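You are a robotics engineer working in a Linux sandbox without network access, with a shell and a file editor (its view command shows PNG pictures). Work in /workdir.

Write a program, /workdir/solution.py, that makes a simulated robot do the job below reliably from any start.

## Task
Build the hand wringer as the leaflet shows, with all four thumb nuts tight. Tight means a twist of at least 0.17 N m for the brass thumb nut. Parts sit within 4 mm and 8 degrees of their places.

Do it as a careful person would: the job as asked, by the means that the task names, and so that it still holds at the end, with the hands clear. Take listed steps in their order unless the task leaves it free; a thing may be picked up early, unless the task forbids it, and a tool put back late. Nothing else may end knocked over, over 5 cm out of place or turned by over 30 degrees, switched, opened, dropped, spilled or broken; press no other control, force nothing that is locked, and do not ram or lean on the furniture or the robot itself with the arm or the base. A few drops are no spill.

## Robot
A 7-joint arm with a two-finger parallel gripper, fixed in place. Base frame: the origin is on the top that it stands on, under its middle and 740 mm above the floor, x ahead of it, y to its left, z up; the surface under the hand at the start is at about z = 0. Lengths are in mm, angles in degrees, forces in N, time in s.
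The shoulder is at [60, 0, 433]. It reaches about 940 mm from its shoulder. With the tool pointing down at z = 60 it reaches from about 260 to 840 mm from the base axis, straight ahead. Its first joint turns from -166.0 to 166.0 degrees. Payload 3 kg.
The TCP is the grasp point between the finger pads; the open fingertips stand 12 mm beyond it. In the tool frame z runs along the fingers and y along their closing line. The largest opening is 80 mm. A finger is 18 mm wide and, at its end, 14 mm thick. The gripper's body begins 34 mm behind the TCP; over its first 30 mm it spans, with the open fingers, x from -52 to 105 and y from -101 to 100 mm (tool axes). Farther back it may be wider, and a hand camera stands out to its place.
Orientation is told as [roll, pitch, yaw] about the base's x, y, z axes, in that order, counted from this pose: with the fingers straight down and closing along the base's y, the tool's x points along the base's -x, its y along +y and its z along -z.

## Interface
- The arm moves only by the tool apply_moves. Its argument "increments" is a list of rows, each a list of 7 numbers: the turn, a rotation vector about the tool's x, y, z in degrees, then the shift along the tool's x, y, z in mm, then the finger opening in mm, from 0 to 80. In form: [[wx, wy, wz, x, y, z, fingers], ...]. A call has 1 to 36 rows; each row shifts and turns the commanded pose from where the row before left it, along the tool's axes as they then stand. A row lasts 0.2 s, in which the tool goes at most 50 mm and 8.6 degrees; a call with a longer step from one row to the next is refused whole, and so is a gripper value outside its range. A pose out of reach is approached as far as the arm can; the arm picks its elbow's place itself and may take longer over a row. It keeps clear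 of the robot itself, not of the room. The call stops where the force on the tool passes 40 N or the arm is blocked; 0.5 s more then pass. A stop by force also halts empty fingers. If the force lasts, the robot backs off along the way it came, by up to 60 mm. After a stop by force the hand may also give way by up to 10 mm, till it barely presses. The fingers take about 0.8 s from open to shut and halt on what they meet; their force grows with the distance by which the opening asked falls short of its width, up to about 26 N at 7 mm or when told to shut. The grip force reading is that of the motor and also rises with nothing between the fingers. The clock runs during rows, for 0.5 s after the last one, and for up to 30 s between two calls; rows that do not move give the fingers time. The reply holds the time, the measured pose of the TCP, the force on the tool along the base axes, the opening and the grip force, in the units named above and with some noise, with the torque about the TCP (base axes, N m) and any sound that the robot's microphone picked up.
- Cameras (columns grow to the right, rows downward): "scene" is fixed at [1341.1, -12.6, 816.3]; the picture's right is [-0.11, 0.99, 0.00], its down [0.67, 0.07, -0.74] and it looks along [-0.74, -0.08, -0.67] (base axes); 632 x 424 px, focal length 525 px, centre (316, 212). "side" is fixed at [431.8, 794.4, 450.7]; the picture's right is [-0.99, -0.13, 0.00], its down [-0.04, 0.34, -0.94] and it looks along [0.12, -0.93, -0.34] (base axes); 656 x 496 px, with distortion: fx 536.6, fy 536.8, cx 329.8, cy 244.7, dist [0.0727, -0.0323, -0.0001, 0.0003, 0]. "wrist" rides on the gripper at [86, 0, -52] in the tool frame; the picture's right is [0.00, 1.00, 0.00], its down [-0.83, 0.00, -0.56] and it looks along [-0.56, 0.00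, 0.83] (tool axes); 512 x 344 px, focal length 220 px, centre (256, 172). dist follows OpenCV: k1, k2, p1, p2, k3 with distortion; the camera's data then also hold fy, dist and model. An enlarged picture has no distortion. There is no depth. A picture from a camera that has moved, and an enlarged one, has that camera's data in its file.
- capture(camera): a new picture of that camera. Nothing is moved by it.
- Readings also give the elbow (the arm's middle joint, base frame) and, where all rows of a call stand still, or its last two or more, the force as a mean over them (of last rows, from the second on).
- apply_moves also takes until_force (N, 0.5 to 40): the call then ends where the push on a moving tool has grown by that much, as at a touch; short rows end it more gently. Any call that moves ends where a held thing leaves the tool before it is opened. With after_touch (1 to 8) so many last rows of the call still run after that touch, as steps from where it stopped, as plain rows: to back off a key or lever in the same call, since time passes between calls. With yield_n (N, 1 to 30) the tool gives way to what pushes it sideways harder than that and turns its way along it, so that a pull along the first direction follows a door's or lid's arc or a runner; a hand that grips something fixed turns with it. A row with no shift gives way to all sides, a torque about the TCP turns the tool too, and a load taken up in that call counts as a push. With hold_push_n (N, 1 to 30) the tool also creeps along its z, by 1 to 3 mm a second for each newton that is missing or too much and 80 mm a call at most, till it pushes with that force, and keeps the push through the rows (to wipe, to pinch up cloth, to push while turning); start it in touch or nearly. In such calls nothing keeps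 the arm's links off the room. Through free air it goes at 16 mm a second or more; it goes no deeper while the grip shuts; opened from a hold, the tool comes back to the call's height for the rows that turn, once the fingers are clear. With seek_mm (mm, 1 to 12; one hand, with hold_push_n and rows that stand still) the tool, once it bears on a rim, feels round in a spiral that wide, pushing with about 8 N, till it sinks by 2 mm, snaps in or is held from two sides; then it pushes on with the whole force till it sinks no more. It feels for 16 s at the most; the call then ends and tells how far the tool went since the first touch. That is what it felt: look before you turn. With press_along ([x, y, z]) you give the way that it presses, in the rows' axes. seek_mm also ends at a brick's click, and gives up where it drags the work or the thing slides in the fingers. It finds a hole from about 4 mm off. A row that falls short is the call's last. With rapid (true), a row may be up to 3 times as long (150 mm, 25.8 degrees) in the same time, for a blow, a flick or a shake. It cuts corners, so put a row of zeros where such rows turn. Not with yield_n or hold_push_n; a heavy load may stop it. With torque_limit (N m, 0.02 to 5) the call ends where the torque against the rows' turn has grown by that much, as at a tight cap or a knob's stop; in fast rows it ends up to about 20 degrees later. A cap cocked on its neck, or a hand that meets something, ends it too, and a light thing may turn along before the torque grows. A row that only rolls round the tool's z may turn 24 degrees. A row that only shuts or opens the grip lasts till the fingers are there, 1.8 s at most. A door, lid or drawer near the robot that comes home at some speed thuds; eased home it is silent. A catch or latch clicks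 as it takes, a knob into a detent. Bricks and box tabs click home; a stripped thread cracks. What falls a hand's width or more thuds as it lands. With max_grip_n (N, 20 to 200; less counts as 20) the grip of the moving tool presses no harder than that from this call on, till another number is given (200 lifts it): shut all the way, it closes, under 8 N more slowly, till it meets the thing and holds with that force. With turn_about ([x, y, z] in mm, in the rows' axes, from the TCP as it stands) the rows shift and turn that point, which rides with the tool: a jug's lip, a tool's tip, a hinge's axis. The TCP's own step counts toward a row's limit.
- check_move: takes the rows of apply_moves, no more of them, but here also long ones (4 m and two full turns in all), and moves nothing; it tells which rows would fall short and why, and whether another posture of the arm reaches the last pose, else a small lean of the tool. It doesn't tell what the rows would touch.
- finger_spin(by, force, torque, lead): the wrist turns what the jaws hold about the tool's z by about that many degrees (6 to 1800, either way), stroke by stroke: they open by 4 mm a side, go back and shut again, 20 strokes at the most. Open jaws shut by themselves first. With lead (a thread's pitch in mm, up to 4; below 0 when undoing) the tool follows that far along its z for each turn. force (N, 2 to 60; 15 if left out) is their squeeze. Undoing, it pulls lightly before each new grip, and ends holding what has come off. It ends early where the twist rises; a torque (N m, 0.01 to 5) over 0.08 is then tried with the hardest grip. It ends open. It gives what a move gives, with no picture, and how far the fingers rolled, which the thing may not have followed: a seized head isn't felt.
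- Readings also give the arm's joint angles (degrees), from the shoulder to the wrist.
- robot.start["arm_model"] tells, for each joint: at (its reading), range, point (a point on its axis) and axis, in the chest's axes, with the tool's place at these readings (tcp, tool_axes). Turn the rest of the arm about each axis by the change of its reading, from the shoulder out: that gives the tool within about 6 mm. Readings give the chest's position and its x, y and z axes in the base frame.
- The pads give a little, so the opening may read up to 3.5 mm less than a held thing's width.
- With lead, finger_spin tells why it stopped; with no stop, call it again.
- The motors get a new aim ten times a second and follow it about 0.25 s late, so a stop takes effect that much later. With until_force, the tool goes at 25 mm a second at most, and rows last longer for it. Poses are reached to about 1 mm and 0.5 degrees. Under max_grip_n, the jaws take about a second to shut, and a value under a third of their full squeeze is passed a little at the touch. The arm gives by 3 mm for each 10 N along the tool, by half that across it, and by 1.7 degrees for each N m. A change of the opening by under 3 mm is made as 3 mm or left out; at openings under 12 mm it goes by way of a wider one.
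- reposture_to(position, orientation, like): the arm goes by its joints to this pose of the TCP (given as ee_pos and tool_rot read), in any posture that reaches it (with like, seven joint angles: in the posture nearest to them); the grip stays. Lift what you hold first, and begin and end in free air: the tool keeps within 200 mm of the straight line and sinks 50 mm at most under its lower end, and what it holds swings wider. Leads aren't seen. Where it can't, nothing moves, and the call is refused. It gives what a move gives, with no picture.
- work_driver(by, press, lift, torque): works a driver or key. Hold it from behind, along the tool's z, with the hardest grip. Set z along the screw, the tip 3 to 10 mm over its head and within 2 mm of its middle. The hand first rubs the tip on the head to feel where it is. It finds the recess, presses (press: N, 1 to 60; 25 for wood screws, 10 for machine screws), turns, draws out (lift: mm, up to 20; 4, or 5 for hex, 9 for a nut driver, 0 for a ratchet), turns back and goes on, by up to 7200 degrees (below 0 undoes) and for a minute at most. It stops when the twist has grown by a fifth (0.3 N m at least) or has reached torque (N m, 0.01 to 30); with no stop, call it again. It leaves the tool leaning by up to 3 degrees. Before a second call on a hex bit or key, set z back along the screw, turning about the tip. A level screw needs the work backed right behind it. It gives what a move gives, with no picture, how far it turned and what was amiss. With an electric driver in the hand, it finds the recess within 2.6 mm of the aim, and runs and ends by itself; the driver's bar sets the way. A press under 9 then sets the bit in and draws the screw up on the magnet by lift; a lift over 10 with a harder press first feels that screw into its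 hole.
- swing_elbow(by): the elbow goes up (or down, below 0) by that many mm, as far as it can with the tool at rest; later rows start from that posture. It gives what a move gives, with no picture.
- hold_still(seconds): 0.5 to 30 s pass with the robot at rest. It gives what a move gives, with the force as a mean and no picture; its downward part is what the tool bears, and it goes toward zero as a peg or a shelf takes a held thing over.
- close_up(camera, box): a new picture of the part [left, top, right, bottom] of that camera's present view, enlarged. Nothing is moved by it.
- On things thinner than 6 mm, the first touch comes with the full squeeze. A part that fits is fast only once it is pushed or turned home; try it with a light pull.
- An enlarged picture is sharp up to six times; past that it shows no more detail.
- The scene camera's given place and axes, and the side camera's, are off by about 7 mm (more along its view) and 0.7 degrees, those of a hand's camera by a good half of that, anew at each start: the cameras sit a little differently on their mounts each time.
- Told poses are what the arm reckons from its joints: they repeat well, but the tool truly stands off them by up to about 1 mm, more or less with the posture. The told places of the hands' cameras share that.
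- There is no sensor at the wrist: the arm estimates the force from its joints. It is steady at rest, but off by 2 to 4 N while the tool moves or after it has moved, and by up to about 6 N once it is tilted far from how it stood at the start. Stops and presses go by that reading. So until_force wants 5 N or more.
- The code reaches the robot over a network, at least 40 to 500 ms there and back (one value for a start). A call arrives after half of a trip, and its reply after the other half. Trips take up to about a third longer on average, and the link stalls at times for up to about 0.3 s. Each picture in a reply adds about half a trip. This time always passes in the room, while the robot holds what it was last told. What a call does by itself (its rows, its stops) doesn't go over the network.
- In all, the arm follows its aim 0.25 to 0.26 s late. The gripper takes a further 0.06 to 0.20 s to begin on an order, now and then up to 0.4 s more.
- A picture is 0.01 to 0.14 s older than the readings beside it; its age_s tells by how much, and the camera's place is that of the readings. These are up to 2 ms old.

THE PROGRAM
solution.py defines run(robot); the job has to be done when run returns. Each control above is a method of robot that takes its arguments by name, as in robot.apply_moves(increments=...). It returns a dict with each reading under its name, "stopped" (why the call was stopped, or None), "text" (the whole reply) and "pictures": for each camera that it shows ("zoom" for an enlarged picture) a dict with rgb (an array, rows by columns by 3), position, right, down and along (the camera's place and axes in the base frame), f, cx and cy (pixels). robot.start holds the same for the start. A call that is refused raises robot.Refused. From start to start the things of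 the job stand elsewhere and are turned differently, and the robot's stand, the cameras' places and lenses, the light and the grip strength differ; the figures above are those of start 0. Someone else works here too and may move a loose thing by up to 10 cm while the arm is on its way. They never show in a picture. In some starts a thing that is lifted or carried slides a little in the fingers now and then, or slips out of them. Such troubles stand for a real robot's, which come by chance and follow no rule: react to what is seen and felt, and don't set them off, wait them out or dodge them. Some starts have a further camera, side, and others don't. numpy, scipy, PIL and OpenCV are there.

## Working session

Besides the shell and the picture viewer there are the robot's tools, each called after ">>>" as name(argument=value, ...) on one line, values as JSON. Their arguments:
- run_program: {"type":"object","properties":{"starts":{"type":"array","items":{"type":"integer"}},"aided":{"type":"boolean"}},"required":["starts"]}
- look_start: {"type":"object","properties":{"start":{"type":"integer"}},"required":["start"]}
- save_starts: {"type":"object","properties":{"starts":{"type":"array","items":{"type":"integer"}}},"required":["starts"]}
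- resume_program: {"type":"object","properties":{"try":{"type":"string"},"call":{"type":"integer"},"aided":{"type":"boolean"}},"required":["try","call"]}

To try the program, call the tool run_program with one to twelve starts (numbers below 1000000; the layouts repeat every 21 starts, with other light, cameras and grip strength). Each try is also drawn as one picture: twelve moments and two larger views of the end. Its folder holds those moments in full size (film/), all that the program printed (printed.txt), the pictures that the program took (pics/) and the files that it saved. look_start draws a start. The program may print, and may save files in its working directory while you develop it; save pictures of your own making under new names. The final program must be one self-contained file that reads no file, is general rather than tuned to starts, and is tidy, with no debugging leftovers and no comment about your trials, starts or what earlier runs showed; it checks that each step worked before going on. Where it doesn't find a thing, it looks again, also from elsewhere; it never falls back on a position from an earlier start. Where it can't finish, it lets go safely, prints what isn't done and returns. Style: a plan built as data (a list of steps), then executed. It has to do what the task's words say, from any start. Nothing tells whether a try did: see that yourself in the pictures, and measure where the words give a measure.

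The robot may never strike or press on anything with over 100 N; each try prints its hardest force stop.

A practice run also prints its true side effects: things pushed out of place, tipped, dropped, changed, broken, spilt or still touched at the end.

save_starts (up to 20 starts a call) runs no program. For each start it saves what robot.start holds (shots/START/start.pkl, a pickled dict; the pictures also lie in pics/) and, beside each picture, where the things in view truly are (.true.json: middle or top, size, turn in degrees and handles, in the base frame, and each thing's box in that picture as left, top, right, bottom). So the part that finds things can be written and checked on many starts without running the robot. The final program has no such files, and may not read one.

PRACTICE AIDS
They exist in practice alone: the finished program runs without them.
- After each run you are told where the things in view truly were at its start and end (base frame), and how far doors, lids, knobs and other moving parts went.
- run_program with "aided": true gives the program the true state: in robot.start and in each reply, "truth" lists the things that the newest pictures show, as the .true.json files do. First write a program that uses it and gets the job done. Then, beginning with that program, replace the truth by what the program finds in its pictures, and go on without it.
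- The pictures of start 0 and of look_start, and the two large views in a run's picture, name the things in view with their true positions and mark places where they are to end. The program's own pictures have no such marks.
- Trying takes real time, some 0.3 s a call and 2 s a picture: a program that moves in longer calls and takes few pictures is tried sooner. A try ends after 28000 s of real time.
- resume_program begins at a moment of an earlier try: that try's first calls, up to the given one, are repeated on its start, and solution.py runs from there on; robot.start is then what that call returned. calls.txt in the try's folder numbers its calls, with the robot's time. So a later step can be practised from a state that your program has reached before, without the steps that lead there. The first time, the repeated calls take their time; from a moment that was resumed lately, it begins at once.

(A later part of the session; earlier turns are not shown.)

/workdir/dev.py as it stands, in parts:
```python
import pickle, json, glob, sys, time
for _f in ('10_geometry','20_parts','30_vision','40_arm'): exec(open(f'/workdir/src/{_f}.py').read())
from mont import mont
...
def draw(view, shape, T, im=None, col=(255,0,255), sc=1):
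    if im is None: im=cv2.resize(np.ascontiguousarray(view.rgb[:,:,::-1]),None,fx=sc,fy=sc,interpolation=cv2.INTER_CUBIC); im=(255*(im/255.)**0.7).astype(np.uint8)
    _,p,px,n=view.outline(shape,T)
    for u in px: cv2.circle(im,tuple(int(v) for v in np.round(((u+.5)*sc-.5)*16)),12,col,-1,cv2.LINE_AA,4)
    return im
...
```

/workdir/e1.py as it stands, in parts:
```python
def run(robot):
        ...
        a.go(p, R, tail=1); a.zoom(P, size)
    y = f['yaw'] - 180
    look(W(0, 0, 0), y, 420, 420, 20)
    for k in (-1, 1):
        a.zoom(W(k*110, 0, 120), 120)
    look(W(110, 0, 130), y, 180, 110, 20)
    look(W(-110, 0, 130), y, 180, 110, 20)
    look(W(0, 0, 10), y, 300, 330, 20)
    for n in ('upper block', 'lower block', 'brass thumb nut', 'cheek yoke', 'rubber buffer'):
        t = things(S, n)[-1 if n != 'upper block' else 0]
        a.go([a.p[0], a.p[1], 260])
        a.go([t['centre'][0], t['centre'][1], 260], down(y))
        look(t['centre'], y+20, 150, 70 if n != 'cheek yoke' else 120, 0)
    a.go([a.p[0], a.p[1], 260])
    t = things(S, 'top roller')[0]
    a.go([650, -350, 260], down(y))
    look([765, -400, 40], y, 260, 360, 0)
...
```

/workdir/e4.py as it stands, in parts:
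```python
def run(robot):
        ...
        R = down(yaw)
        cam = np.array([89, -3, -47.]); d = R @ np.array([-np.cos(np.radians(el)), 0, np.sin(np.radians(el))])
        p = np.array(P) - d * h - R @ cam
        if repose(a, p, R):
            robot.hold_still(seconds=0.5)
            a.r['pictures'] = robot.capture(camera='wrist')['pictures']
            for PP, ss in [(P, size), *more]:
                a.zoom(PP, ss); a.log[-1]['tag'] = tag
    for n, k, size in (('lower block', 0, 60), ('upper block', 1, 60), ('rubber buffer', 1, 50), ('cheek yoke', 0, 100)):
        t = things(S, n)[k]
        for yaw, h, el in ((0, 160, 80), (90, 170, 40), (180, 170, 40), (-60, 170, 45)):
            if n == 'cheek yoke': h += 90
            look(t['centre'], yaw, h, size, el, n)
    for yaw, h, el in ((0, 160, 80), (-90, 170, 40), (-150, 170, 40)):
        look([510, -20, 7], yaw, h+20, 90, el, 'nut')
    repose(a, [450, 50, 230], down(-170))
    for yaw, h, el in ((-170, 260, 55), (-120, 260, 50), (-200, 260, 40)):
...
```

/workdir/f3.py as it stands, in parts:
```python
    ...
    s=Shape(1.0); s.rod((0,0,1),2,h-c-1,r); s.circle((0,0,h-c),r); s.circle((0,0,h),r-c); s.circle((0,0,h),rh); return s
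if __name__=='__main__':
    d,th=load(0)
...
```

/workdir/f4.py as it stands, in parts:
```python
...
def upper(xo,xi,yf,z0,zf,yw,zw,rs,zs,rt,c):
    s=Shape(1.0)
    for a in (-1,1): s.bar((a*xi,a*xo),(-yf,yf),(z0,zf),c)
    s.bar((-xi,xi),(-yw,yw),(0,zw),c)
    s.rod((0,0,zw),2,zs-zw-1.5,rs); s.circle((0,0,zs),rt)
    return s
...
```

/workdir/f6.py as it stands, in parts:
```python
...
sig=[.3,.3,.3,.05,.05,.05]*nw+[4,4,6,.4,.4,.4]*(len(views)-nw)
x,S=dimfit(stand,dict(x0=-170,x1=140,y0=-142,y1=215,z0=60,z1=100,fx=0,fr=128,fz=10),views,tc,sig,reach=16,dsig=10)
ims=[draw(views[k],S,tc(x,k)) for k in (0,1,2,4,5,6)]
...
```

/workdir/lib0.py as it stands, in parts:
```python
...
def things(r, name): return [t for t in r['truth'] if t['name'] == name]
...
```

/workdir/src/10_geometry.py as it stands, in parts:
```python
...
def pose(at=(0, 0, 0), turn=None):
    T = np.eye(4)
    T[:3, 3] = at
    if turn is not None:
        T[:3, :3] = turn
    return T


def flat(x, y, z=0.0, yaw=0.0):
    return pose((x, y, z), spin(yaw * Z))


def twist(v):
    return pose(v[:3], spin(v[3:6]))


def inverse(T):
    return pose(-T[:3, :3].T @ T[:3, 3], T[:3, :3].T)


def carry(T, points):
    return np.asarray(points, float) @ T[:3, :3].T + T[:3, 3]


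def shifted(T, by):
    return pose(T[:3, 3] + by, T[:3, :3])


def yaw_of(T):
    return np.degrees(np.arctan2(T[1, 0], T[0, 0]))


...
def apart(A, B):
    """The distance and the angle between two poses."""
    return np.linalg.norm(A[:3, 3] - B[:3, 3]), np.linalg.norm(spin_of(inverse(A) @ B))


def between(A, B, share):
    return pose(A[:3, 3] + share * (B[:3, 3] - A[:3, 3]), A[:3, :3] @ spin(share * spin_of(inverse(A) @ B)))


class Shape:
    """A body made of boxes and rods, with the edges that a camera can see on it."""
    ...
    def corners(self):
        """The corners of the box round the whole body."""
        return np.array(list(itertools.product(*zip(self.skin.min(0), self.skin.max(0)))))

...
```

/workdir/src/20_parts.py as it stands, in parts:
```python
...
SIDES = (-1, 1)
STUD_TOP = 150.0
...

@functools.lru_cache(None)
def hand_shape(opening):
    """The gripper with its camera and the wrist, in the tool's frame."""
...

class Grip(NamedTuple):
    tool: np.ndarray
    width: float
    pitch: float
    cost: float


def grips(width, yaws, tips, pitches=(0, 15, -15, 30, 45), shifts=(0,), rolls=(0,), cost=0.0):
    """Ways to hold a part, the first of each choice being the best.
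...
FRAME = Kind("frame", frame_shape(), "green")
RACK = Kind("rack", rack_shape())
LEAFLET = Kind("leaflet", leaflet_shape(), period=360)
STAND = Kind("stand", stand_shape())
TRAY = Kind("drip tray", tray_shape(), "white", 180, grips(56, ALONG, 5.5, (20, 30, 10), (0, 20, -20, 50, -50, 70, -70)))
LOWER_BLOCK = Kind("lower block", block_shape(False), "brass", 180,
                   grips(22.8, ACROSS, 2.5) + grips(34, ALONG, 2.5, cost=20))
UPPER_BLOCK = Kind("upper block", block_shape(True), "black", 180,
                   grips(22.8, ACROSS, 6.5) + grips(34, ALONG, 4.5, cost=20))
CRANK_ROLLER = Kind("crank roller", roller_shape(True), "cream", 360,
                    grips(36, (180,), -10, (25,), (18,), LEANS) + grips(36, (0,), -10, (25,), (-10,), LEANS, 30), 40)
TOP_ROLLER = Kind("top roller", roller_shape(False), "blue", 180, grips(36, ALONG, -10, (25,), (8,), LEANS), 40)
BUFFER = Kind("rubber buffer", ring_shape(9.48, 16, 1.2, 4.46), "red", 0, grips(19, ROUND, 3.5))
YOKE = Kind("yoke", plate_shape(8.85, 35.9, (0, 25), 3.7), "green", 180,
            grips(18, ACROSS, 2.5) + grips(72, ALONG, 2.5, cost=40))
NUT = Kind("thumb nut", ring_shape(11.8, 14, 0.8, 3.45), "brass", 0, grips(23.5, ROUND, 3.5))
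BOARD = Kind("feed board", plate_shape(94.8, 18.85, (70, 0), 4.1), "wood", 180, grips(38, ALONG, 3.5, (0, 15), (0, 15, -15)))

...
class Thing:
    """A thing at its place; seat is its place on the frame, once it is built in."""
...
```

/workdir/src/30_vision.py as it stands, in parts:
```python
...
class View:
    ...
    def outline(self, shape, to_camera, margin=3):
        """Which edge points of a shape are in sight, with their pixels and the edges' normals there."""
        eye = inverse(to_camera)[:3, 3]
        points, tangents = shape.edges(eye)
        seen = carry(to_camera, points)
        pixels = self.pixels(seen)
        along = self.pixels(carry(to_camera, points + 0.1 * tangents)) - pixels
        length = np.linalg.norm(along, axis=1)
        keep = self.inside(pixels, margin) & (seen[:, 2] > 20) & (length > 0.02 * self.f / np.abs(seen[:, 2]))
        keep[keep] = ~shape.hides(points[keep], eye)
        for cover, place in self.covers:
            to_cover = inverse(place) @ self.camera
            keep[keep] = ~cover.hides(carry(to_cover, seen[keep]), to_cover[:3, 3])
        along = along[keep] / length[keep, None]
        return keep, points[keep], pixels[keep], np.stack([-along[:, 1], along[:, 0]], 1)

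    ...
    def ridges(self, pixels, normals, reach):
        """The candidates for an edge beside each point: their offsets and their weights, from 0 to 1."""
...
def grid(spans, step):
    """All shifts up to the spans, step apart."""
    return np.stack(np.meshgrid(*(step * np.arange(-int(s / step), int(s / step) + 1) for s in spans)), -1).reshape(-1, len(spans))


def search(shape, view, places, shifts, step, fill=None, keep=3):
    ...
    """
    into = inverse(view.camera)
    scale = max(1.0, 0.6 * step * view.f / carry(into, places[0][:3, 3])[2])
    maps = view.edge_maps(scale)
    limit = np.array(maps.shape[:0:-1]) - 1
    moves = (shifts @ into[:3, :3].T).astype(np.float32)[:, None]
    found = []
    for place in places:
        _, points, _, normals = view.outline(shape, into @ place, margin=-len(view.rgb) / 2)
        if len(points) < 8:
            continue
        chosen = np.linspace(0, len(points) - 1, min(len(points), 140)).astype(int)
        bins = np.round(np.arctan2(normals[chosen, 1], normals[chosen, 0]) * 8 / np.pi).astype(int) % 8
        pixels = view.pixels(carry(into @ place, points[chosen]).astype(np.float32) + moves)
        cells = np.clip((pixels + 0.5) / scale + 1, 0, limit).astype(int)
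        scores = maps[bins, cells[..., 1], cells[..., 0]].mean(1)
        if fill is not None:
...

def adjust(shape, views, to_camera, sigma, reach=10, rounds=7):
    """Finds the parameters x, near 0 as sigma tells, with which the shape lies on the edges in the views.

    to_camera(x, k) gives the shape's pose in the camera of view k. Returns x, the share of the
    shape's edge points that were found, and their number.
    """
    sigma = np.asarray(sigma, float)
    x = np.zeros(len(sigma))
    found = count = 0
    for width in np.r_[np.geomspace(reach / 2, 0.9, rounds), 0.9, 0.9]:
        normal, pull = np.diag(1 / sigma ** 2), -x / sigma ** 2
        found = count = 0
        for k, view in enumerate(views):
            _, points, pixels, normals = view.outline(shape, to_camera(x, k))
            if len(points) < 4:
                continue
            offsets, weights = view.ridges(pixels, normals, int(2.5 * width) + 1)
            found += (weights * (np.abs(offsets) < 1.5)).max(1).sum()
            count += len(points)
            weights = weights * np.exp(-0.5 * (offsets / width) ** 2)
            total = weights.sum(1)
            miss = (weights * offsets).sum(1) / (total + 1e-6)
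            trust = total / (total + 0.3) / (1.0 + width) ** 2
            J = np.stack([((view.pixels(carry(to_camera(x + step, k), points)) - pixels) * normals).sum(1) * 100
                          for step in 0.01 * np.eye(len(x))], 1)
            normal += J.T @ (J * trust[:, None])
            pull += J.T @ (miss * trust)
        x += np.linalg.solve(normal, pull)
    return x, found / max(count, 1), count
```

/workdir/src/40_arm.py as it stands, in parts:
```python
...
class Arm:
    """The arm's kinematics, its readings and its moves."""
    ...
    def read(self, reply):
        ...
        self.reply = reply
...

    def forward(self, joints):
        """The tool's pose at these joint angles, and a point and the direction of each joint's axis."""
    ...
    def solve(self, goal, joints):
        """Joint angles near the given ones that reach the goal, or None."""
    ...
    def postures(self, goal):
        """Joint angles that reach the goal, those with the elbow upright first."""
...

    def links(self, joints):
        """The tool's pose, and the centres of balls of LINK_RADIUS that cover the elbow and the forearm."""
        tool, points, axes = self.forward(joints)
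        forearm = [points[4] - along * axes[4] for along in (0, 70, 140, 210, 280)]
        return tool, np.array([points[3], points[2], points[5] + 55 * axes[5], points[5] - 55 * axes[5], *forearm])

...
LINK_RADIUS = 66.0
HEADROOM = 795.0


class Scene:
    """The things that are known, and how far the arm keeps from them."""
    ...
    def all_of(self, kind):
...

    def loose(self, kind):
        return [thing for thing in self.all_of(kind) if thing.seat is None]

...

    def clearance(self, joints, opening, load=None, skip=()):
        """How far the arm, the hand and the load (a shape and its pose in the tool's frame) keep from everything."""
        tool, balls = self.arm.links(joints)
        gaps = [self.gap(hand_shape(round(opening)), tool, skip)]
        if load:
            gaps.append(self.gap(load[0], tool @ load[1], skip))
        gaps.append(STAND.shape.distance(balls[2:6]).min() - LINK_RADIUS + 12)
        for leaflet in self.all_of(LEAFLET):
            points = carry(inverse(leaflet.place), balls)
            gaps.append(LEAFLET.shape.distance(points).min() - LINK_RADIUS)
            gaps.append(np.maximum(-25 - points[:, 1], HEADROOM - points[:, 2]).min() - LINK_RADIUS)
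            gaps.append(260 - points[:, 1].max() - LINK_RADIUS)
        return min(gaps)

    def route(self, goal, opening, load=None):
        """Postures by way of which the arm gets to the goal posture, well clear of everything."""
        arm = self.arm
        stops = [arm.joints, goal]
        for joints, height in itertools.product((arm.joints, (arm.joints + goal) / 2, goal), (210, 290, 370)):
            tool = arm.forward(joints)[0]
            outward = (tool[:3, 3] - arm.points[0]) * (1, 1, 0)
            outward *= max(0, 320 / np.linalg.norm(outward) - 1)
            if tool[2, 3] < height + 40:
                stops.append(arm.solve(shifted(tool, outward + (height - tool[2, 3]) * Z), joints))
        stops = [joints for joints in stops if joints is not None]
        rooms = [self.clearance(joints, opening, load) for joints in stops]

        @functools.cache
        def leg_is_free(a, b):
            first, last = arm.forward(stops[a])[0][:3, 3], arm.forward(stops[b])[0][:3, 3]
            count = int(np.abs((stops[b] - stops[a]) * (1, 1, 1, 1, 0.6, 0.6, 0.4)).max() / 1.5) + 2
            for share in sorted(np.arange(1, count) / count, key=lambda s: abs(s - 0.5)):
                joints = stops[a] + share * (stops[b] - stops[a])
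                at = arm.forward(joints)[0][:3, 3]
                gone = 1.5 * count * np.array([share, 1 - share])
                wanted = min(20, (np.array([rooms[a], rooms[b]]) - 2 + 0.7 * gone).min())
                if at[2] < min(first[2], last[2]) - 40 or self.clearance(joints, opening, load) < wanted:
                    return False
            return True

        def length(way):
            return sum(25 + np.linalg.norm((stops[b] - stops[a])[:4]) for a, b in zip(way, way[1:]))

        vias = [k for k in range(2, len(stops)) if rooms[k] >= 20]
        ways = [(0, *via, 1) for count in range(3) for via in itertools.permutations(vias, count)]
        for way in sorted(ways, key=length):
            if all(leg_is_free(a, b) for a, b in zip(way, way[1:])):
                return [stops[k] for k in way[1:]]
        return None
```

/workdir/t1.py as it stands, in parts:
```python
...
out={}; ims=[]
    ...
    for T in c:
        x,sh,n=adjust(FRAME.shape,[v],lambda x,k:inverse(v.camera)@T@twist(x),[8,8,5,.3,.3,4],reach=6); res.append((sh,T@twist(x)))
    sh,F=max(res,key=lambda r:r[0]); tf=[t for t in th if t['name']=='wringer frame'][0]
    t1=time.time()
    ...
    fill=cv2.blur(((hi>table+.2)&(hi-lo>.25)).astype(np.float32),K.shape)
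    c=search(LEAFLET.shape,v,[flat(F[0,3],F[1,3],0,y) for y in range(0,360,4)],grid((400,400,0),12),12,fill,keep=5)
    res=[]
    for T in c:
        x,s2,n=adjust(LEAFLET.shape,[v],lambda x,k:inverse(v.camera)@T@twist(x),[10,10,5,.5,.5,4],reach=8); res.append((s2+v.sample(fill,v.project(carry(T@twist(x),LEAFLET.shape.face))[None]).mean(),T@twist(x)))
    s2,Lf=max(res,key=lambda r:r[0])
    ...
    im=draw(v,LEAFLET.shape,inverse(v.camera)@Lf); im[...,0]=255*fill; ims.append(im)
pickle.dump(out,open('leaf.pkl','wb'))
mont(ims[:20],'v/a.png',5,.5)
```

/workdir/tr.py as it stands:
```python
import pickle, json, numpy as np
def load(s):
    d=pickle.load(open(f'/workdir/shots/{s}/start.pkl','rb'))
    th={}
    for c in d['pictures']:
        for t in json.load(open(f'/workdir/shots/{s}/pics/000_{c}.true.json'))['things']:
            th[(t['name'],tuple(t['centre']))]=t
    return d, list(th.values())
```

View /workdir/v/a.png

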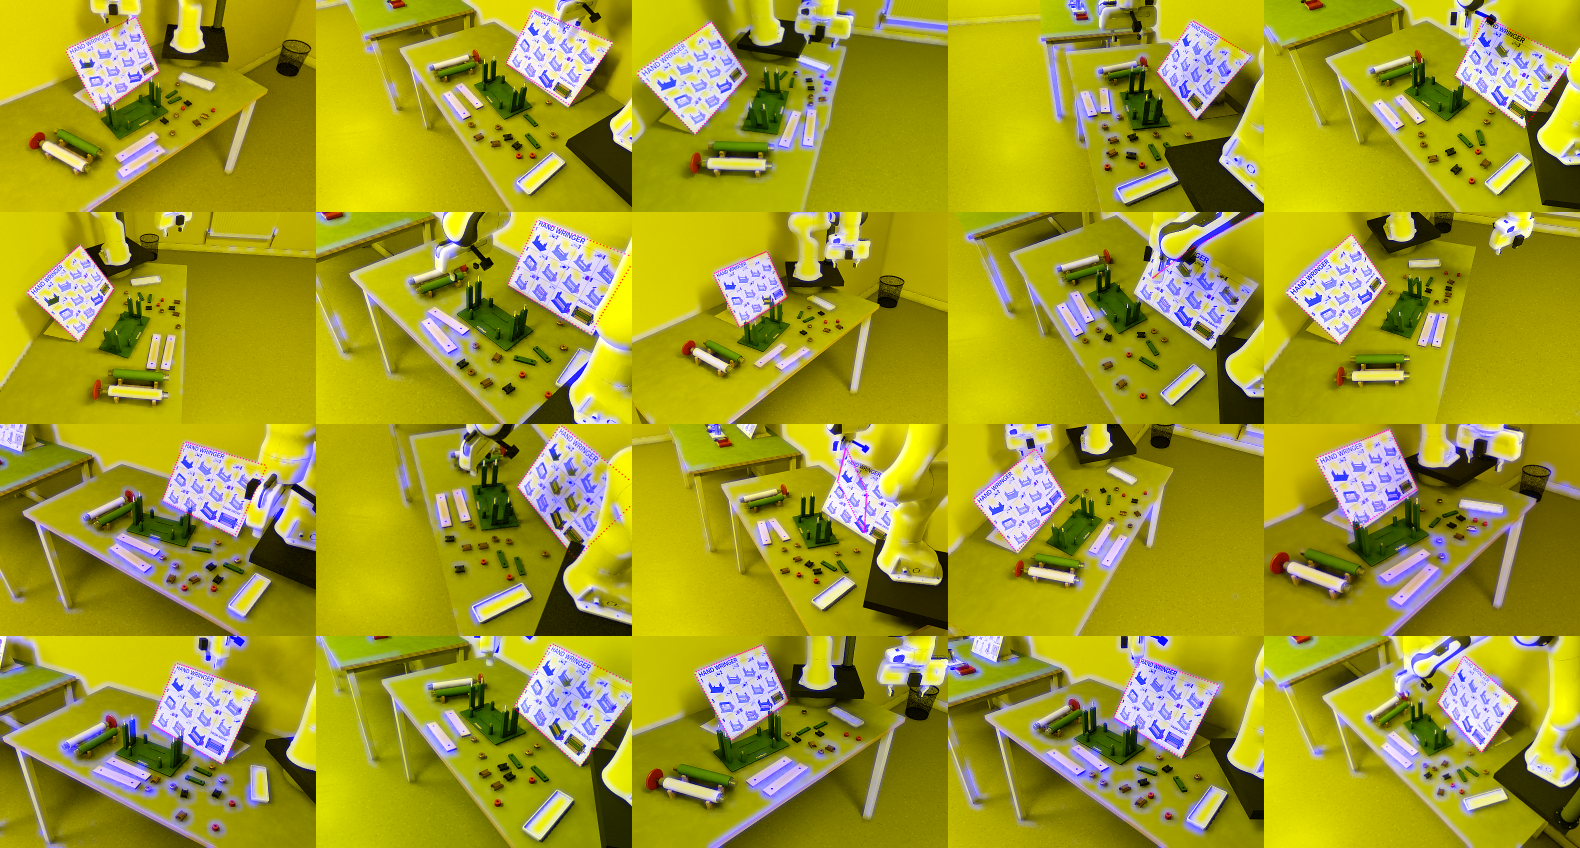

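```bash
cd /workdir && python3 - <<'EOF'
s=open('src/30_vision.py').read()
old=s[s.index('def adjust('):]
s=s.replace(old,'''def adjust(shape, views, to_camera, sigma, reach):
    """Finds the parameters x, near 0 as sigma tells, with which the shape lies on the edges in the views.

    to_camera(x, k) gives the shape's pose in the camera of view k, up to reach mm off at first.
    Returns x and the share of the shape's edges that were found.
    """
    sigma = np.asarray(sigma, float)
    x = np.zeros(len(sigma))
    found = count = 0
    for blur in np.r_[reach / 2 * 0.65 ** np.arange(7), 0, 0]:
        normal, pull = np.diag(1 / sigma ** 2), -x / sigma ** 2
        found = count = 0
        for k, view in enumerate(views):
            into = to_camera(x, k)
            points, pixels, normals = view.outline(shape, into)
            if len(points) < 4:
                continue
            width = np.clip(blur * view.f / carry(into, points)[:, 2], 0.9, 12)
            offsets, weights = view.ridges(pixels, normals, int(2.5 * width.max()) + 1)
            found += (weights * (np.abs(offsets) < 1.5)).max(1).sum()
            count += len(points)
            weights = weights * np.exp(-0.5 * (offsets / width[:, None]) ** 2)
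            total = weights.sum(1)
            miss = (weights * offsets).sum(1) / (total + 1e-6)
            trust = total / (total + 0.3) / (1.0 + width) ** 2
            J = np.stack([((view.pixels(carry(to_camera(x + step, k), points)) - pixels) * normals).sum(1) * 100
                          for step in 0.01 * np.eye(len(x))], 1)
            normal += J.T @ (J * trust[:, None])
            pull += J.T @ (miss * trust)
        x += np.linalg.solve(normal, pull)
    return x, found / (count + 10)
''')
s=s.replace("return keep, points[keep], pixels[keep]","return points[keep], pixels[keep]").replace("_, points, _, normals = view.outline","points, _, normals = view.outline")
s=s.replace('"""Which edge points of a shape are in sight, with their pixels and the edges\' normals there."""','"""The edge points of a shape that are in sight, their pixels and the edges\' normals there."""')
open('src/30_vision.py','w').write(s)
s=open('src/20_parts.py').read()
old=s[s.index('@functools.lru_cache(None)\ndef hand_shape'):s.index('class Grip(')]
s=s.replace(old,'''@functools.cache
def hand_shape(opening, whole=True):
    """The gripper in the tool's frame: its fingers alone, or whole with the camera and the wrist."""
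    s = Shape()
    for a in SIDES:
        for inner, outer, z0, z1 in ((0, 14, -6, 12), (8, 18, -10, -5), (10, 21, -14, -10), (12, 24, -18, -14),
                                     (14, 26.5, -34, -18)):
            s.box((-9, 9), (a * (opening / 2 + inner), a * (opening / 2 + outer)), (z0, z1))
    if whole:
        for xs, half, zs in (((-19, 19), 101, (-48, -34)), ((-25, 25), 103, (-140, -48)), ((-32, 32), 35, (-100, -62)),
                             ((-53, -31), 16, (-93, -56)), ((24, 80), 8, (-106, -68)),
                             ((74, 106), 16, (-64, -43)), ((78, 118), 16, (-90, -58))):
            s.box(xs, (-half, half), zs)
        s.rod((0, 0, -100), 2, -180, 50, outline=False)
    return s


''')
open('src/20_parts.py','w').write(s)
s=open('dev.py').read()
s=s.replace("_,p,px,n=view.outline","p,px,n=view.outline").replace("('10_geometry','20_parts','30_vision','40_arm')","('10_geometry','20_parts','30_vision','40_arm','50_eyes','60_plan','70_job')")
open('dev.py','w').write(s)
EOF
cat > src/60_plan.py <<'EOF'


# ---------------------------------------------------------------- the plan, and how to take and to put a part

class Step(NamedTuple):
    """A part and its seat on the frame.

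    It first meets the frame at the height entry and is let go at the height release, leaning outward by lean.
    """
    kind: Kind
    seat: tuple
    entry: float
    release: float
    lean: float = 0.0

    def __str__(self):
        return f"{self.kind.name} at {self.seat[:2]}"


PLAN = [
    Step(TRAY, (0, 0, 10), 14, 10),
    *(Step(LOWER_BLOCK, (a * 112, 0, 20), 125, 89) for a in SIDES),
    Step(CRANK_ROLLER, (0, 0, 46), 139, 46),
    Step(TOP_ROLLER, (0, 0, 82), 139, 82),
    *(Step(UPPER_BLOCK, (a * 112, 0, 94), 125, 95.5) for a in SIDES),
    *(Step(BUFFER, (a * 112, 0, 108), 125, 108) for a in SIDES),
    *(Step(YOKE, (a * 112, 0, 125.2), 150, 125.2) for a in SIDES),
    *(Step(NUT, (a * 112, b * 25, 135.2), 150, 148) for b in SIDES for a in SIDES),
    *(Step(BOARD, (0, b * 54, 48), 58, 53, -b * 13) for b in SIDES),
]


class Take(NamedTuple):
    """How a thing is taken: the grip, the opening of the jaws and the posture above it."""
    cost: float
    thing: Thing
    grip: Grip
    opening: float
    joints: np.ndarray


class Put(NamedTuple):
    """How a part is built in: its turn on the frame and the posture above the frame."""
    cost: float
    turn: float
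    joints: np.ndarray


def standoff(kind):
    """The shift of the tool from a grip back to where the camera sees the whole part."""
    return pose((0, 0, -120 if np.ptp(kind.shape.corners, axis=0).max() > 100 else -65))


def clear_height(kind):
    """The height at which a part passes over the studs."""
    return STUD_TOP + 15 - kind.shape.corners[0, 2]


class Planner:
    """Chooses grips and postures that the arm reaches without touching anything."""

    def __init__(self, arm, scene):
        self.arm, self.scene = arm, scene

    def over_seat(self, step, turn, height):
        """The place of a part on its way into its seat."""
        x, y, _ = step.seat
        return self.scene.frame.place @ twist((x, y, height, step.lean, 0, 0)) @ flat(0, 0, 0, turn)

    def follow(self, tools, opening, skip):
        """A posture for the last of these poses, from which the arm goes through all of them, and its cost."""
        for joints in self.arm.postures(tools[0]):
            cost = 0.3 * abs(joints[2])
            for tool in tools:
                before, joints = joints, self.arm.solve(tool, joints)
                if joints is None or np.abs(joints - before).max() > 45 or self.scene.elbow_room(joints) < 8:
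                    break
                cost += np.maximum(0, 12 - np.minimum(joints - self.arm.low, self.arm.high - joints)).sum()
            else:
                if all(self.scene.gap(hand_shape(round(opening)), tool, skip) > 1.2 for tool in tools[1:]):
                    return cost, joints
        return None

    def take(self, thing, grip):
        tool = thing.place @ grip.tool
        for play in (12, 7):
            opening = min(80.0, grip.width + play)
            hand = hand_shape(round(opening))
            gap = self.scene.gap(hand, tool, [thing], table=False)
            if gap > 2.5 and carry(tool, hand.hull)[:, 2].min() > 1.5:
                above = tool @ standoff(thing.kind)
                way = self.follow([tool, between(tool, above, 0.4), above], opening, [thing])
                return way and Take(grip.cost + way[0] + 3 * max(0, 8 - gap) + 12 - play, thing, grip, opening, way[1])
        return None

    def puts(self, step, in_hand, width, skip):
        """The ways to build in a part that has this pose in the tool's frame."""
        opening = width + 5
        for turn in np.arange(0, 360, step.kind.period or 30):
            tools = [self.over_seat(step, turn, height) @ inverse(in_hand)
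                     for height in (step.release, step.entry + 5, clear_height(step.kind))]
            gap = self.scene.gap(hand_shape(round(opening)), tools[0], skip)
            way = gap > 0.7 and self.follow(tools, opening, skip)
            if way:
                yield Put(way[0] + 3 * max(0, 5 - gap), turn, way[1])

    def ways(self, step, things):
        """The best way to take one of the things and to build it in, or None."""
        best, known = None, {}
        for grip, thing in sorted(itertools.product(step.kind.grips, things), key=lambda pair: pair[0].cost):
            if best and grip.cost >= best[0]:
                break
            take = None if step.kind is NUT and grip.pitch else self.take(thing, grip)
            if take is None:
                continue
            like = grip if step.kind.period else next(g for g in step.kind.grips if g.pitch == grip.pitch)
            if id(like) not in known:
                known[id(like)] = list(self.puts(step, inverse(like.tool), like.width, things))
            for put in known[id(like)]:
                turning = abs(take.joints[6] - self.arm.joints[6]) + abs(take.joints[6] - put.joints[6])
                cost = take.cost + put.cost + 0.03 * turning
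                if best is None or cost < best[0]:
                    best = (cost, take)
        return best and best[1]

    def any_take(self, thing):
        takes = (self.take(thing, grip) for grip in thing.kind.grips)
        return min(filter(None, takes), key=lambda take: take.cost, default=None)

    def rack_shift(self, step):
        """How far along its y the rack has to be drawn for the arm to reach the crank roller, or None."""
        scene = self.scene
        rack, = scene.all_of(RACK)
        riders = [rack, *scene.loose(TOP_ROLLER), *scene.loose(CRANK_ROLLER)]
        places = [thing.place for thing in riders]
        way = rack.place[:3, 1] * np.sign(rack.place[:3, 1] @ (self.arm.points[0] - rack.place[:3, 3]))
        best = None
        try:
            for distance in range(0, 125, 5):
                for thing, place in zip(riders, places):
                    thing.place = shifted(place, distance * way)
                if distance and min(scene.gap(t.kind.shape, t.place, riders, table=False) for t in riders) < 6:
                    break
                take = self.ways(step, scene.loose(CRANK_ROLLER))
                cost = take and take.cost + (distance and 30 + distance / 2)
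                if take and (best is None or cost < best[0]):
                    best = (cost, distance * way)
        finally:
            for thing, place in zip(riders, places):
                thing.place = place
        return best and best[1]
EOF
touch src/50_eyes.py src/70_job.py
python3 - <<'EOF'
s=open('/workdir/src/40_arm.py').read()
old=s[s.index('    def clearance(self'):s.index('    def route(self')]
s=s.replace(old,'''    def elbow_room(self, joints):
        """How far the elbow and the forearm keep from the stand, the leaflet, the wall and the shelf on it."""
        balls = self.arm.balls(joints)
        gaps = [STAND.shape.distance(balls[2:6]).min() + 12]
        for leaflet in self.all_of(LEAFLET):
            points = carry(inverse(leaflet.place), balls)
            gaps += [LEAFLET.shape.distance(points).min(), WALL - points[:, 1].max(),
                     np.maximum(-25 - points[:, 1], HEADROOM - points[:, 2]).min()]
        return min(gaps) - LINK_RADIUS

    def clearance(self, joints, opening, load=None):
        """How far the arm, the hand and the load (a thing and its pose in the tool's frame) keep from everything."""
        tool, skip = self.arm.forward(joints)[0], load[:1] if load else ()
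        gap = min(self.elbow_room(joints), self.gap(hand_shape(round(opening)), tool, skip))
        return min(gap, self.gap(load[0].kind.shape, tool @ load[1], skip)) if load else gap

''')
s=s.replace('''    def links(self, joints):
        """The tool's pose, and the centres of balls of LINK_RADIUS that cover the elbow and the forearm."""
        tool, points, axes = self.forward(joints)''','''    def balls(self, joints):
        """The centres of balls of LINK_RADIUS that cover the elbow and the forearm."""
        _, points, axes = self.forward(joints)''').replace("return tool, np.array([points[3]","return np.array([points[3]")
s=s.replace("HEADROOM = 795.0\n","HEADROOM = 795.0\nWALL = 260.0\n")
s=s.replace('''    def loose(self, kind):''','''    @property
    def frame(self):
        return self.all_of(FRAME)[0]

    def loose(self, kind):''')
open('/workdir/src/40_arm.py','w').write(s)
s=open('/workdir/t1.py').read()
s=s.replace("x,sh,n=adjust","x,sh=adjust").replace("x,s2,n=adjust","x,s2=adjust").replace("reach=6","reach=10").replace("reach=8","reach=16")
s=s.replace("[flat(F[0,3],F[1,3],0,y) for y in range(0,360,4)],grid((400,400,0),12),12","[F@flat(0,0,0,h)@flat(0,200,0,y) for h in (0,180) for y in range(-40,41,4)],grid((300,300,0),12),12")
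open('/workdir/t1.py','w').write(s)
EOF
python3 t1.py
cat > t2.py <<'EOF'
from dev import *
from tr import load
leaf=pickle.load(open('leaf.pkl','rb'))
KN={'wringer frame':FRAME,'drip tray':TRAY,'crank roller':CRANK_ROLLER,'top roller':TOP_ROLLER,'lower block':LOWER_BLOCK,'upper block':UPPER_BLOCK,'rubber buffer':BUFFER,'cheek yoke':YOKE,'feed board':BOARD,'brass thumb nut':NUT}
def world(s):
    d,th=load(s)
    class R: start=d
    arm=Arm(R); sc=Scene(arm); sc.things.append(Thing(LEAFLET,leaf[s]))
    for t in th:
        k=KN.get(t['name'])
        if not k: continue
        T=flat(*t['centre'][:2],k.rest,t.get('yaw',0) if k.period else 0)
        if k is CRANK_ROLLER: T=T@flat(-28.5,0)
        if not any(o.kind is k and apart(o.place,T)[0]<5 for o in sc.things): sc.things.append(Thing(k,T))
    a,b=sc.all_of(TOP_ROLLER)[0].place,sc.all_of(CRANK_ROLLER)[0].place
    sc.things.append(Thing(RACK,flat(*(a[:2,3]+b[:2,3])/2,0,yaw_of(a))))
    return arm,sc,Planner(arm,sc)
if __name__=='__main__':
  for s in eval(sys.argv[1]):
    arm,sc,pl=world(s); t0=time.time(); out=[]
    for st in PLAN:
        th=sc.loose(st.kind)
        if not th: out.append('-'); continue
        note=''
        if st.kind is CRANK_ROLLER:
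            sh=pl.rack_shift(st); note='[drag %s]'%(None if sh is None else round(np.linalg.norm(sh)))
            if sh is not None: th[0].place=shifted(th[0].place,sh); tp=sc.loose(TOP_ROLLER)[0]; old=tp.place; tp.place=shifted(old,sh); rk=sc.all_of(RACK)[0]; ro=rk.place; rk.place=shifted(ro,sh)
        tk=pl.ways(st,th)
        if st.kind is CRANK_ROLLER and sh is not None: tp.place=old; rk.place=ro
        if tk is None:
            t=[pl.any_take(x) for x in th]; out.append(st.kind.name.upper()+note+'!%s'%[x and x.grip.pitch for x in t]+str(th[0].place[:2,3].round())); thing=th[0]
        else:
            thing=tk.thing; out.append(st.kind.name[:2]+note+'%d'%tk.cost)
            q=sc.route(tk.joints,tk.opening); out[-1]+='/%s'%(q and len(q)); arm.joints=tk.joints
            ih=inverse(tk.grip.tool); put=min(pl.puts(st,ih,tk.grip.width,[thing]),key=lambda p:p.cost,default=None)
            if put: q=sc.route(put.joints,tk.grip.width,(thing,ih)); out[-1]+='/%s'%(q and len(q)); arm.joints=put.joints
            else: out[-1]+='/NOPUT'
        thing.seat=flat(*st.seat); thing.place=sc.frame.place@thing.seat
    print(s,' '.join(out),'%.0fs'%(time.time()-t0),flush=True)
EOF
python3 t2.py 'range(0,10)' > /tmp/a.txt & python3 t2.py 'range(10,20)' > /tmp/b.txt; wait; cat /tmp/a.txt /tmp/b.txt
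```

```text
1 0.78 [  2. -24.] 0.6 | leaf [1.71 1.69 1.6 ] [ 10. 185.] 5 t 0.6 0.8
12 0.77 [-19.   6.] -0.4 | leaf [1.41 1.38 1.33] [-145.   94.] -30 t 0.6 0.8
13 0.73 [-18.   9.] -0.7 | leaf [1.86 1.74 1.67] [-36. 164.] 4 t 0.6 0.8
27 0.69 [ 3. -8.] 0.6 | leaf [1.84 1.84 1.61] [ 86. 219.] -1 t 0.6 0.8
0 DRIP TRAY![30][248.  60.] lo0/None/2 LOWER BLOCK![0][543.  64.] cr[drag 85]2/2/2 to16/2/2 up21/None/None UPPER BLOCK![15][551. -76.] ru0/2/2 ru15/None/None yo15/None/None yo29/None/None th12/None/None THUMB NUT![15][283. -34.] - - fe5/2/1 fe30/1/2 16s
1 dr6/None/None lo0/1/None LOWER BLOCK![0][312. 385.] cr[drag 50]32/2/None to0/2/2 up5/None/None UPPER BLOCK![0][262. 323.] ru0/None/None ru15/None/None yo7/None/None YOKE![None][335. 193.] th7/None/None THUMB NUT![-15][228. 173.] - - fe0/2/1 FEED BOARD![None][602. 336.] 12s
2 DRIP TRAY![30][ 76. 277.] lo0/None/None LOWER BLOCK![0][219. 388.] CRANK ROLLER[drag None]![25][782. 181.] to16/1/None up0/None/None UPPER BLOCK![0][229. 295.] ru0/None/None RUBBER BUFFER![0][272. 391.] yo18/None/None YOKE![None][222. 156.] THUMB NUT![15, 30][290.  75.] THUMB NUT![30][191. 213.] - - fe15/None/1 FEED BOARD![None][550. 299.] 19s
3 DRIP TRAY![30][ 98. 281.] lo0/1/None LOWER BLOCK![0][248. 353.] CRANK ROLLER[drag None]![25][793. 177.] to0/2/None up3/None/None UPPER BLOCK![15][305. 261.] ru0/None/None ru15/None/None YOKE![None, None][221. 210.] YOKE![None][216. 152.] THUMB NUT![None, 15][298. 173.] THUMB NUT![15][271.  58.] - - fe0/2/2 FEED BOARD![None][568. 309.] 24s
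4 DRIP TRAY![30][214.  83.] lo0/None/2 LOWER BLOCK![15][291.  55.] CRANK ROLLER[drag None]![None][ 729. -442.] to16/2/2 up0/None/None UPPER BLOCK![0][392.  92.] ru12/2/2 ru36/None/None yo14/None/None yo38/None/None th30/None/None THUMB NUT![15][ 279. -144.] - - fe0/2/1 FEED BOARD![None][ 603. -183.] 17s
5 DRIP TRAY![None][244.  76.] lo0/None/2 LOWER BLOCK![0][584.  26.] CRANK ROLLER[drag None]![None][ 826. -393.] to16/2/2 up0/None/None UPPER BLOCK![0][459. -60.] ru0/None/None ru24/None/NOPUT yo17/1/None yo28/None/None th8/None/None THUMB NUT![-15][267. -85.] - - fe5/2/1 FEED BOARD![None][ 700. -210.] 13s
6 DRIP TRAY![30][ 180. -123.] lo4/2/2 lo15/2/2 cr[drag 75]3/2/2 to0/1/2 up0/1/2 UPPER BLOCK![30][275.  94.] ru35/2/2 RUBBER BUFFER![None][181.  22.] yo78/None/None YOKE![None][295. -94.] th0/2/2 th46/2/2 - - fe0/2/2 fe30/1/2 23s
7 DRIP TRAY![30][242.  63.] lo0/1/2 LOWER BLOCK![0][503. 122.] CRANK ROLLER[drag None]![None][ 781. -488.] to31/2/2 up0/None/None UPPER BLOCK![0][364.  47.] ru0/2/2 ru15/2/None yo0/None/None yo15/None/None th1/None/None THUMB NUT![15][299. -12.] - - fe0/2/None fe66/1/2 13s
8 DRIP TRAY![30][249.  47.] lo0/1/2 lo0/2/None CRANK ROLLER[drag None]![None][ 780. -471.] to26/2/2 up0/None/None UPPER BLOCK![-15][ 427. -132.] ru0/None/2 ru0/2/None yo5/None/None yo4/None/None th0/None/None th16/None/None - - fe0/2/1 FEED BOARD![None][ 707. -229.] 11s
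9 DRIP TRAY![None][257.  42.] lo0/None/None LOWER BLOCK![0][536.  26.] cr[drag 100]5/2/2 to26/2/2 up0/1/None UPPER BLOCK![-15][462. -50.] ru0/2/2 ru15/None/NOPUT yo1/None/None yo22/None/None th13/None/None THUMB NUT![-15][ 304. -108.] - - fe35/2/1 FEED BOARD![None][ 671. -177.] 15s
10 DRIP TRAY![30][102. 287.] lo0/None/None LOWER BLOCK![0][277. 337.] CRANK ROLLER[drag None]![25][802. 219.] to4/2/2 up4/None/None UPPER BLOCK![0][258. 252.] ru0/None/None RUBBER BUFFER![0][285. 390.] yo3/None/None YOKE![-15][192. 208.] th48/None/None THUMB NUT![-15][195. 166.] - - fe0/1/1 FEED BOARD![None][553. 305.] 11s
11 dr9/None/None lo0/None/None LOWER BLOCK![0][417. -36.] cr[drag 70]1/2/2 to0/2/2 up0/2/None UPPER BLOCK![0][441.  91.] ru5/None/None ru35/None/None yo23/None/None yo50/None/None th29/None/None THUMB NUT![-15][ 208. -110.] - - fe0/None/1 FEED BOARD![None][ 597. -181.] 13s
12 DRIP TRAY![None][256. 130.] LOWER BLOCK![None, 15][444.  -3.] LOWER BLOCK![15][469.  82.] CRANK ROLLER[drag None]![None][ 795. -395.] TOP ROLLER![25][ 742. -346.] UPPER BLOCK![45, 45][389.  13.] UPPER BLOCK![45][344.  44.] RUBBER BUFFER![30, 30][409.  86.] RUBBER BUFFER![30][335.  96.] YOKE![None, None][310.  -7.] YOKE![None][256. -22.] THUMB NUT![None, None][ 219. -141.] THUMB NUT![None][294. -95.] - - FEED BOARD![0, 0][ 658. -131.] FEED BOARD![None][ 600. -177.] 31s
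13 DRIP TRAY![30][243.  91.] lo0/None/None LOWER BLOCK![0][559.  62.] CRANK ROLLER[drag None]![None][ 810. -424.] TOP ROLLER![None][ 748. -389.] up0/2/2 UPPER BLOCK![15][336. -51.] ru0/2/2 ru15/None/None yo0/None/None YOKE![0][ 351. -219.] th26/None/None THUMB NUT![15][ 309. -140.] - - fe0/1/1 FEED BOARD![None][ 659. -160.] 13s
14 dr6/None/None lo0/1/None LOWER BLOCK![0][297. 389.] CRANK ROLLER[drag None]![None][854. 207.] to0/2/2 up0/None/None UPPER BLOCK![0][333. 321.] ru0/2/2 ru15/2/2 yo3/None/None yo44/None/None th15/None/None THUMB NUT![30][212. 167.] - - fe0/2/1 FEED BOARD![None][615. 344.] 12s
15 DRIP TRAY![None][222.  -5.] lo0/None/2 LOWER BLOCK![None][581. -93.] CRANK ROLLER[drag None]![None][ 822. -395.] TOP ROLLER![None][ 775. -340.] up0/None/None UPPER BLOCK![0][391.  18.] ru0/2/2 RUBBER BUFFER![0][358.  71.] yo0/None/None YOKE![0][ 398. -107.] th7/None/None THUMB NUT![15][347. -43.] - - fe11/2/1 FEED BOARD![None][ 671. -177.] 15s
16 DRIP TRAY![30][256.  83.] lo0/None/2 LOWER BLOCK![0][462. -33.] CRANK ROLLER[drag None]![None][ 725. -552.] TOP ROLLER![None][ 688. -491.] up20/None/None UPPER BLOCK![0][383. -36.] ru0/2/2 RUBBER BUFFER![-15][312. -36.] yo2/None/None YOKE![15][289. -76.] th4/None/None THUMB NUT![0][ 333. -170.] - - fe0/1/1 FEED BOARD![None][ 631. -293.] 16s
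17 DRIP TRAY![30][213. 130.] lo0/1/2 lo18/2/2 cr[drag 30]1/2/2 to0/None/None up16/2/None UPPER BLOCK![15][411. -91.] ru0/2/2 ru5/2/2 yo18/2/2 yo44/2/2 th0/2/2 THUMB NUT![None][182. -62.] - - fe0/2/1 FEED BOARD![None][ 607. -178.] 12s
18 DRIP TRAY![None][213. 110.] lo0/None/None LOWER BLOCK![0][464.  25.] cr[drag 65]3/2/2 to14/2/2 up2/None/None UPPER BLOCK![30][305. -74.] ru3/None/None RUBBER BUFFER![0][343. 147.] yo4/None/None YOKE![-15][276.   4.] th19/None/None THUMB NUT![None][208. -27.] - - fe0/2/1 FEED BOARD![None][ 591. -150.] 12s
19 DRIP TRAY![30][115. 286.] lo0/None/None LOWER BLOCK![0][371. 283.] CRANK ROLLER[drag None]![None][848. 284.] to25/2/2 up0/1/None UPPER BLOCK![0][310. 330.] ru0/None/None RUBBER BUFFER![0][210. 336.] yo1/None/None YOKE![-15][256. 219.] th14/None/None THUMB NUT![-15][210. 177.] - - fe0/2/1 FEED BOARD![None][602. 355.] 12s
```

```bash
cd /workdir && cat > t3.py <<'EOF'
from t2 import *
def parts(sc,q):
    b=sc.arm.balls(q); L=sc.all_of(LEAFLET)[0]; p=carry(inverse(L.place),b)
    return dict(stand=STAND.shape.distance(b[2:6]).min()+12-66,leaf=LEAFLET.shape.distance(p).min()-66,wall=WALL-p[:,1].max()-66,shelf=np.maximum(-25-p[:,1],HEADROOM-p[:,2]).min()-66,elbow=p[1].round())
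def why(sc,tools,opening,skip):
    arm=sc.arm; qs=list(arm.postures(tools[0]))
    if not qs: print('   no IK',tools[0][:3,3].round()); return
    q=qs[0]
    for T in tools:
        q=arm.solve(T,q)
        if q is None: print('   lost'); return
        g=[(round(sc.gap(hand_shape(round(opening)),T,[o for o in sc.things if o is not t],False),1),t.kind.name) for t in sc.things if t not in skip]
        print('  ',q.round(),min(g),{k:(round(v) if k!='elbow' else v) for k,v in parts(sc,q).items()})
if __name__=='__main__':
    arm,sc,pl=world(0)
    for i,gi in ((0,0),(2,0)):
        st=PLAN[i]; g=st.kind.grips[gi]; print(st)
        for turn in (0,180): why(sc,[pl.over_seat(st,turn,h)@g.tool for h in (st.release,st.entry+5,clear_height(st.kind))],g.width+5,sc.loose(st.kind))
    for s in (0,4,8,13,16):
        arm,sc,pl=world(s); print(s,'base in leaflet',carry(inverse(leaf[s]),[60,0,0]).round())
EOF
python3 t3.py
```

```text
drip tray at (0, 0)
   [  -9.   49.  -11.  133.    4.  -20. -154.] (np.float64(1.0), 'frame') {'stand': 204, 'leaf': 102, 'wall': 270, 'shelf': 89, 'elbow': array([ 164., -154.,  640.])}
   [  -9.   48.  -11.  134.    4.  -19. -155.] (np.float64(9.5), 'frame') {'stand': 207, 'leaf': 107, 'wall': 271, 'shelf': 82, 'elbow': array([ 170., -152.,  647.])}
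   [   6.   23.  -23.  145.   21.   -3. -172.] (30.0, 'crank roller') {'stand': 231, 'leaf': 196, 'wall': 294, 'shelf': 40, 'elbow': array([ 288., -131.,  725.])}
   [-26.  47.   1. 113.   9.  39.  10.] (np.float64(1.0), 'frame') {'stand': 329, 'leaf': 120, 'wall': 265, 'shelf': 82, 'elbow': array([151., -86., 647.])}
   [-26.  46.   1. 113.   9.  40.  11.] (np.float64(9.5), 'frame') {'stand': 332, 'leaf': 125, 'wall': 265, 'shelf': 77, 'elbow': array([156., -85., 652.])}
   [-26.  26.   0. 120.   8.  53.  13.] (30.0, 'crank roller') {'stand': 339, 'leaf': 194, 'wall': 261, 'shelf': 12, 'elbow': array([243., -73., 717.])}
lower block at (112, 0)
   [-18.  25.  -0. 151.   1.   5. 115.] (np.float64(1.5), 'frame') {'stand': 197, 'leaf': 163, 'wall': 279, 'shelf': 8, 'elbow': array([255., -89., 721.])}
   [-18.  16.  -0. 153.   1.  11. 115.] (np.float64(12.4), 'frame') {'stand': 189, 'leaf': 183, 'wall': 272, 'shelf': -7, 'elbow': array([296., -78., 736.])}
   [-17.   9.  -1. 154.   1.  16. 115.] (np.float64(26.4), 'frame') {'stand': 183, 'leaf': 200, 'wall': 263, 'shelf': -16, 'elbow': array([332., -69., 745.])}
   [-18.  25.   0. 151.   0.   5. -64.] (np.float64(1.5), 'frame') {'stand': 197, 'leaf': 162, 'wall': 278, 'shelf': 8, 'elbow': array([255., -88., 721.])}
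   [-18.  16.   0. 153.   0.  11. -64.] (np.float64(12.4), 'frame') {'stand': 189, 'leaf': 182, 'wall': 271, 'shelf': -8, 'elbow': array([296., -77., 737.])}
   [-18.   9.   0. 154.   0.  16. -64.] (np.float64(26.4), 'frame') {'stand': 183, 'leaf': 200, 'wall': 262, 'shelf': -16, 'elbow': array([332., -68., 745.])}
0 base in leaflet [382. -54.   0.]
4 base in leaflet [355. -40.   0.]
8 base in leaflet [358. -57.   0.]
13 base in leaflet [577.   2.   0.]
16 base in leaflet [380. -14.   0.]
```

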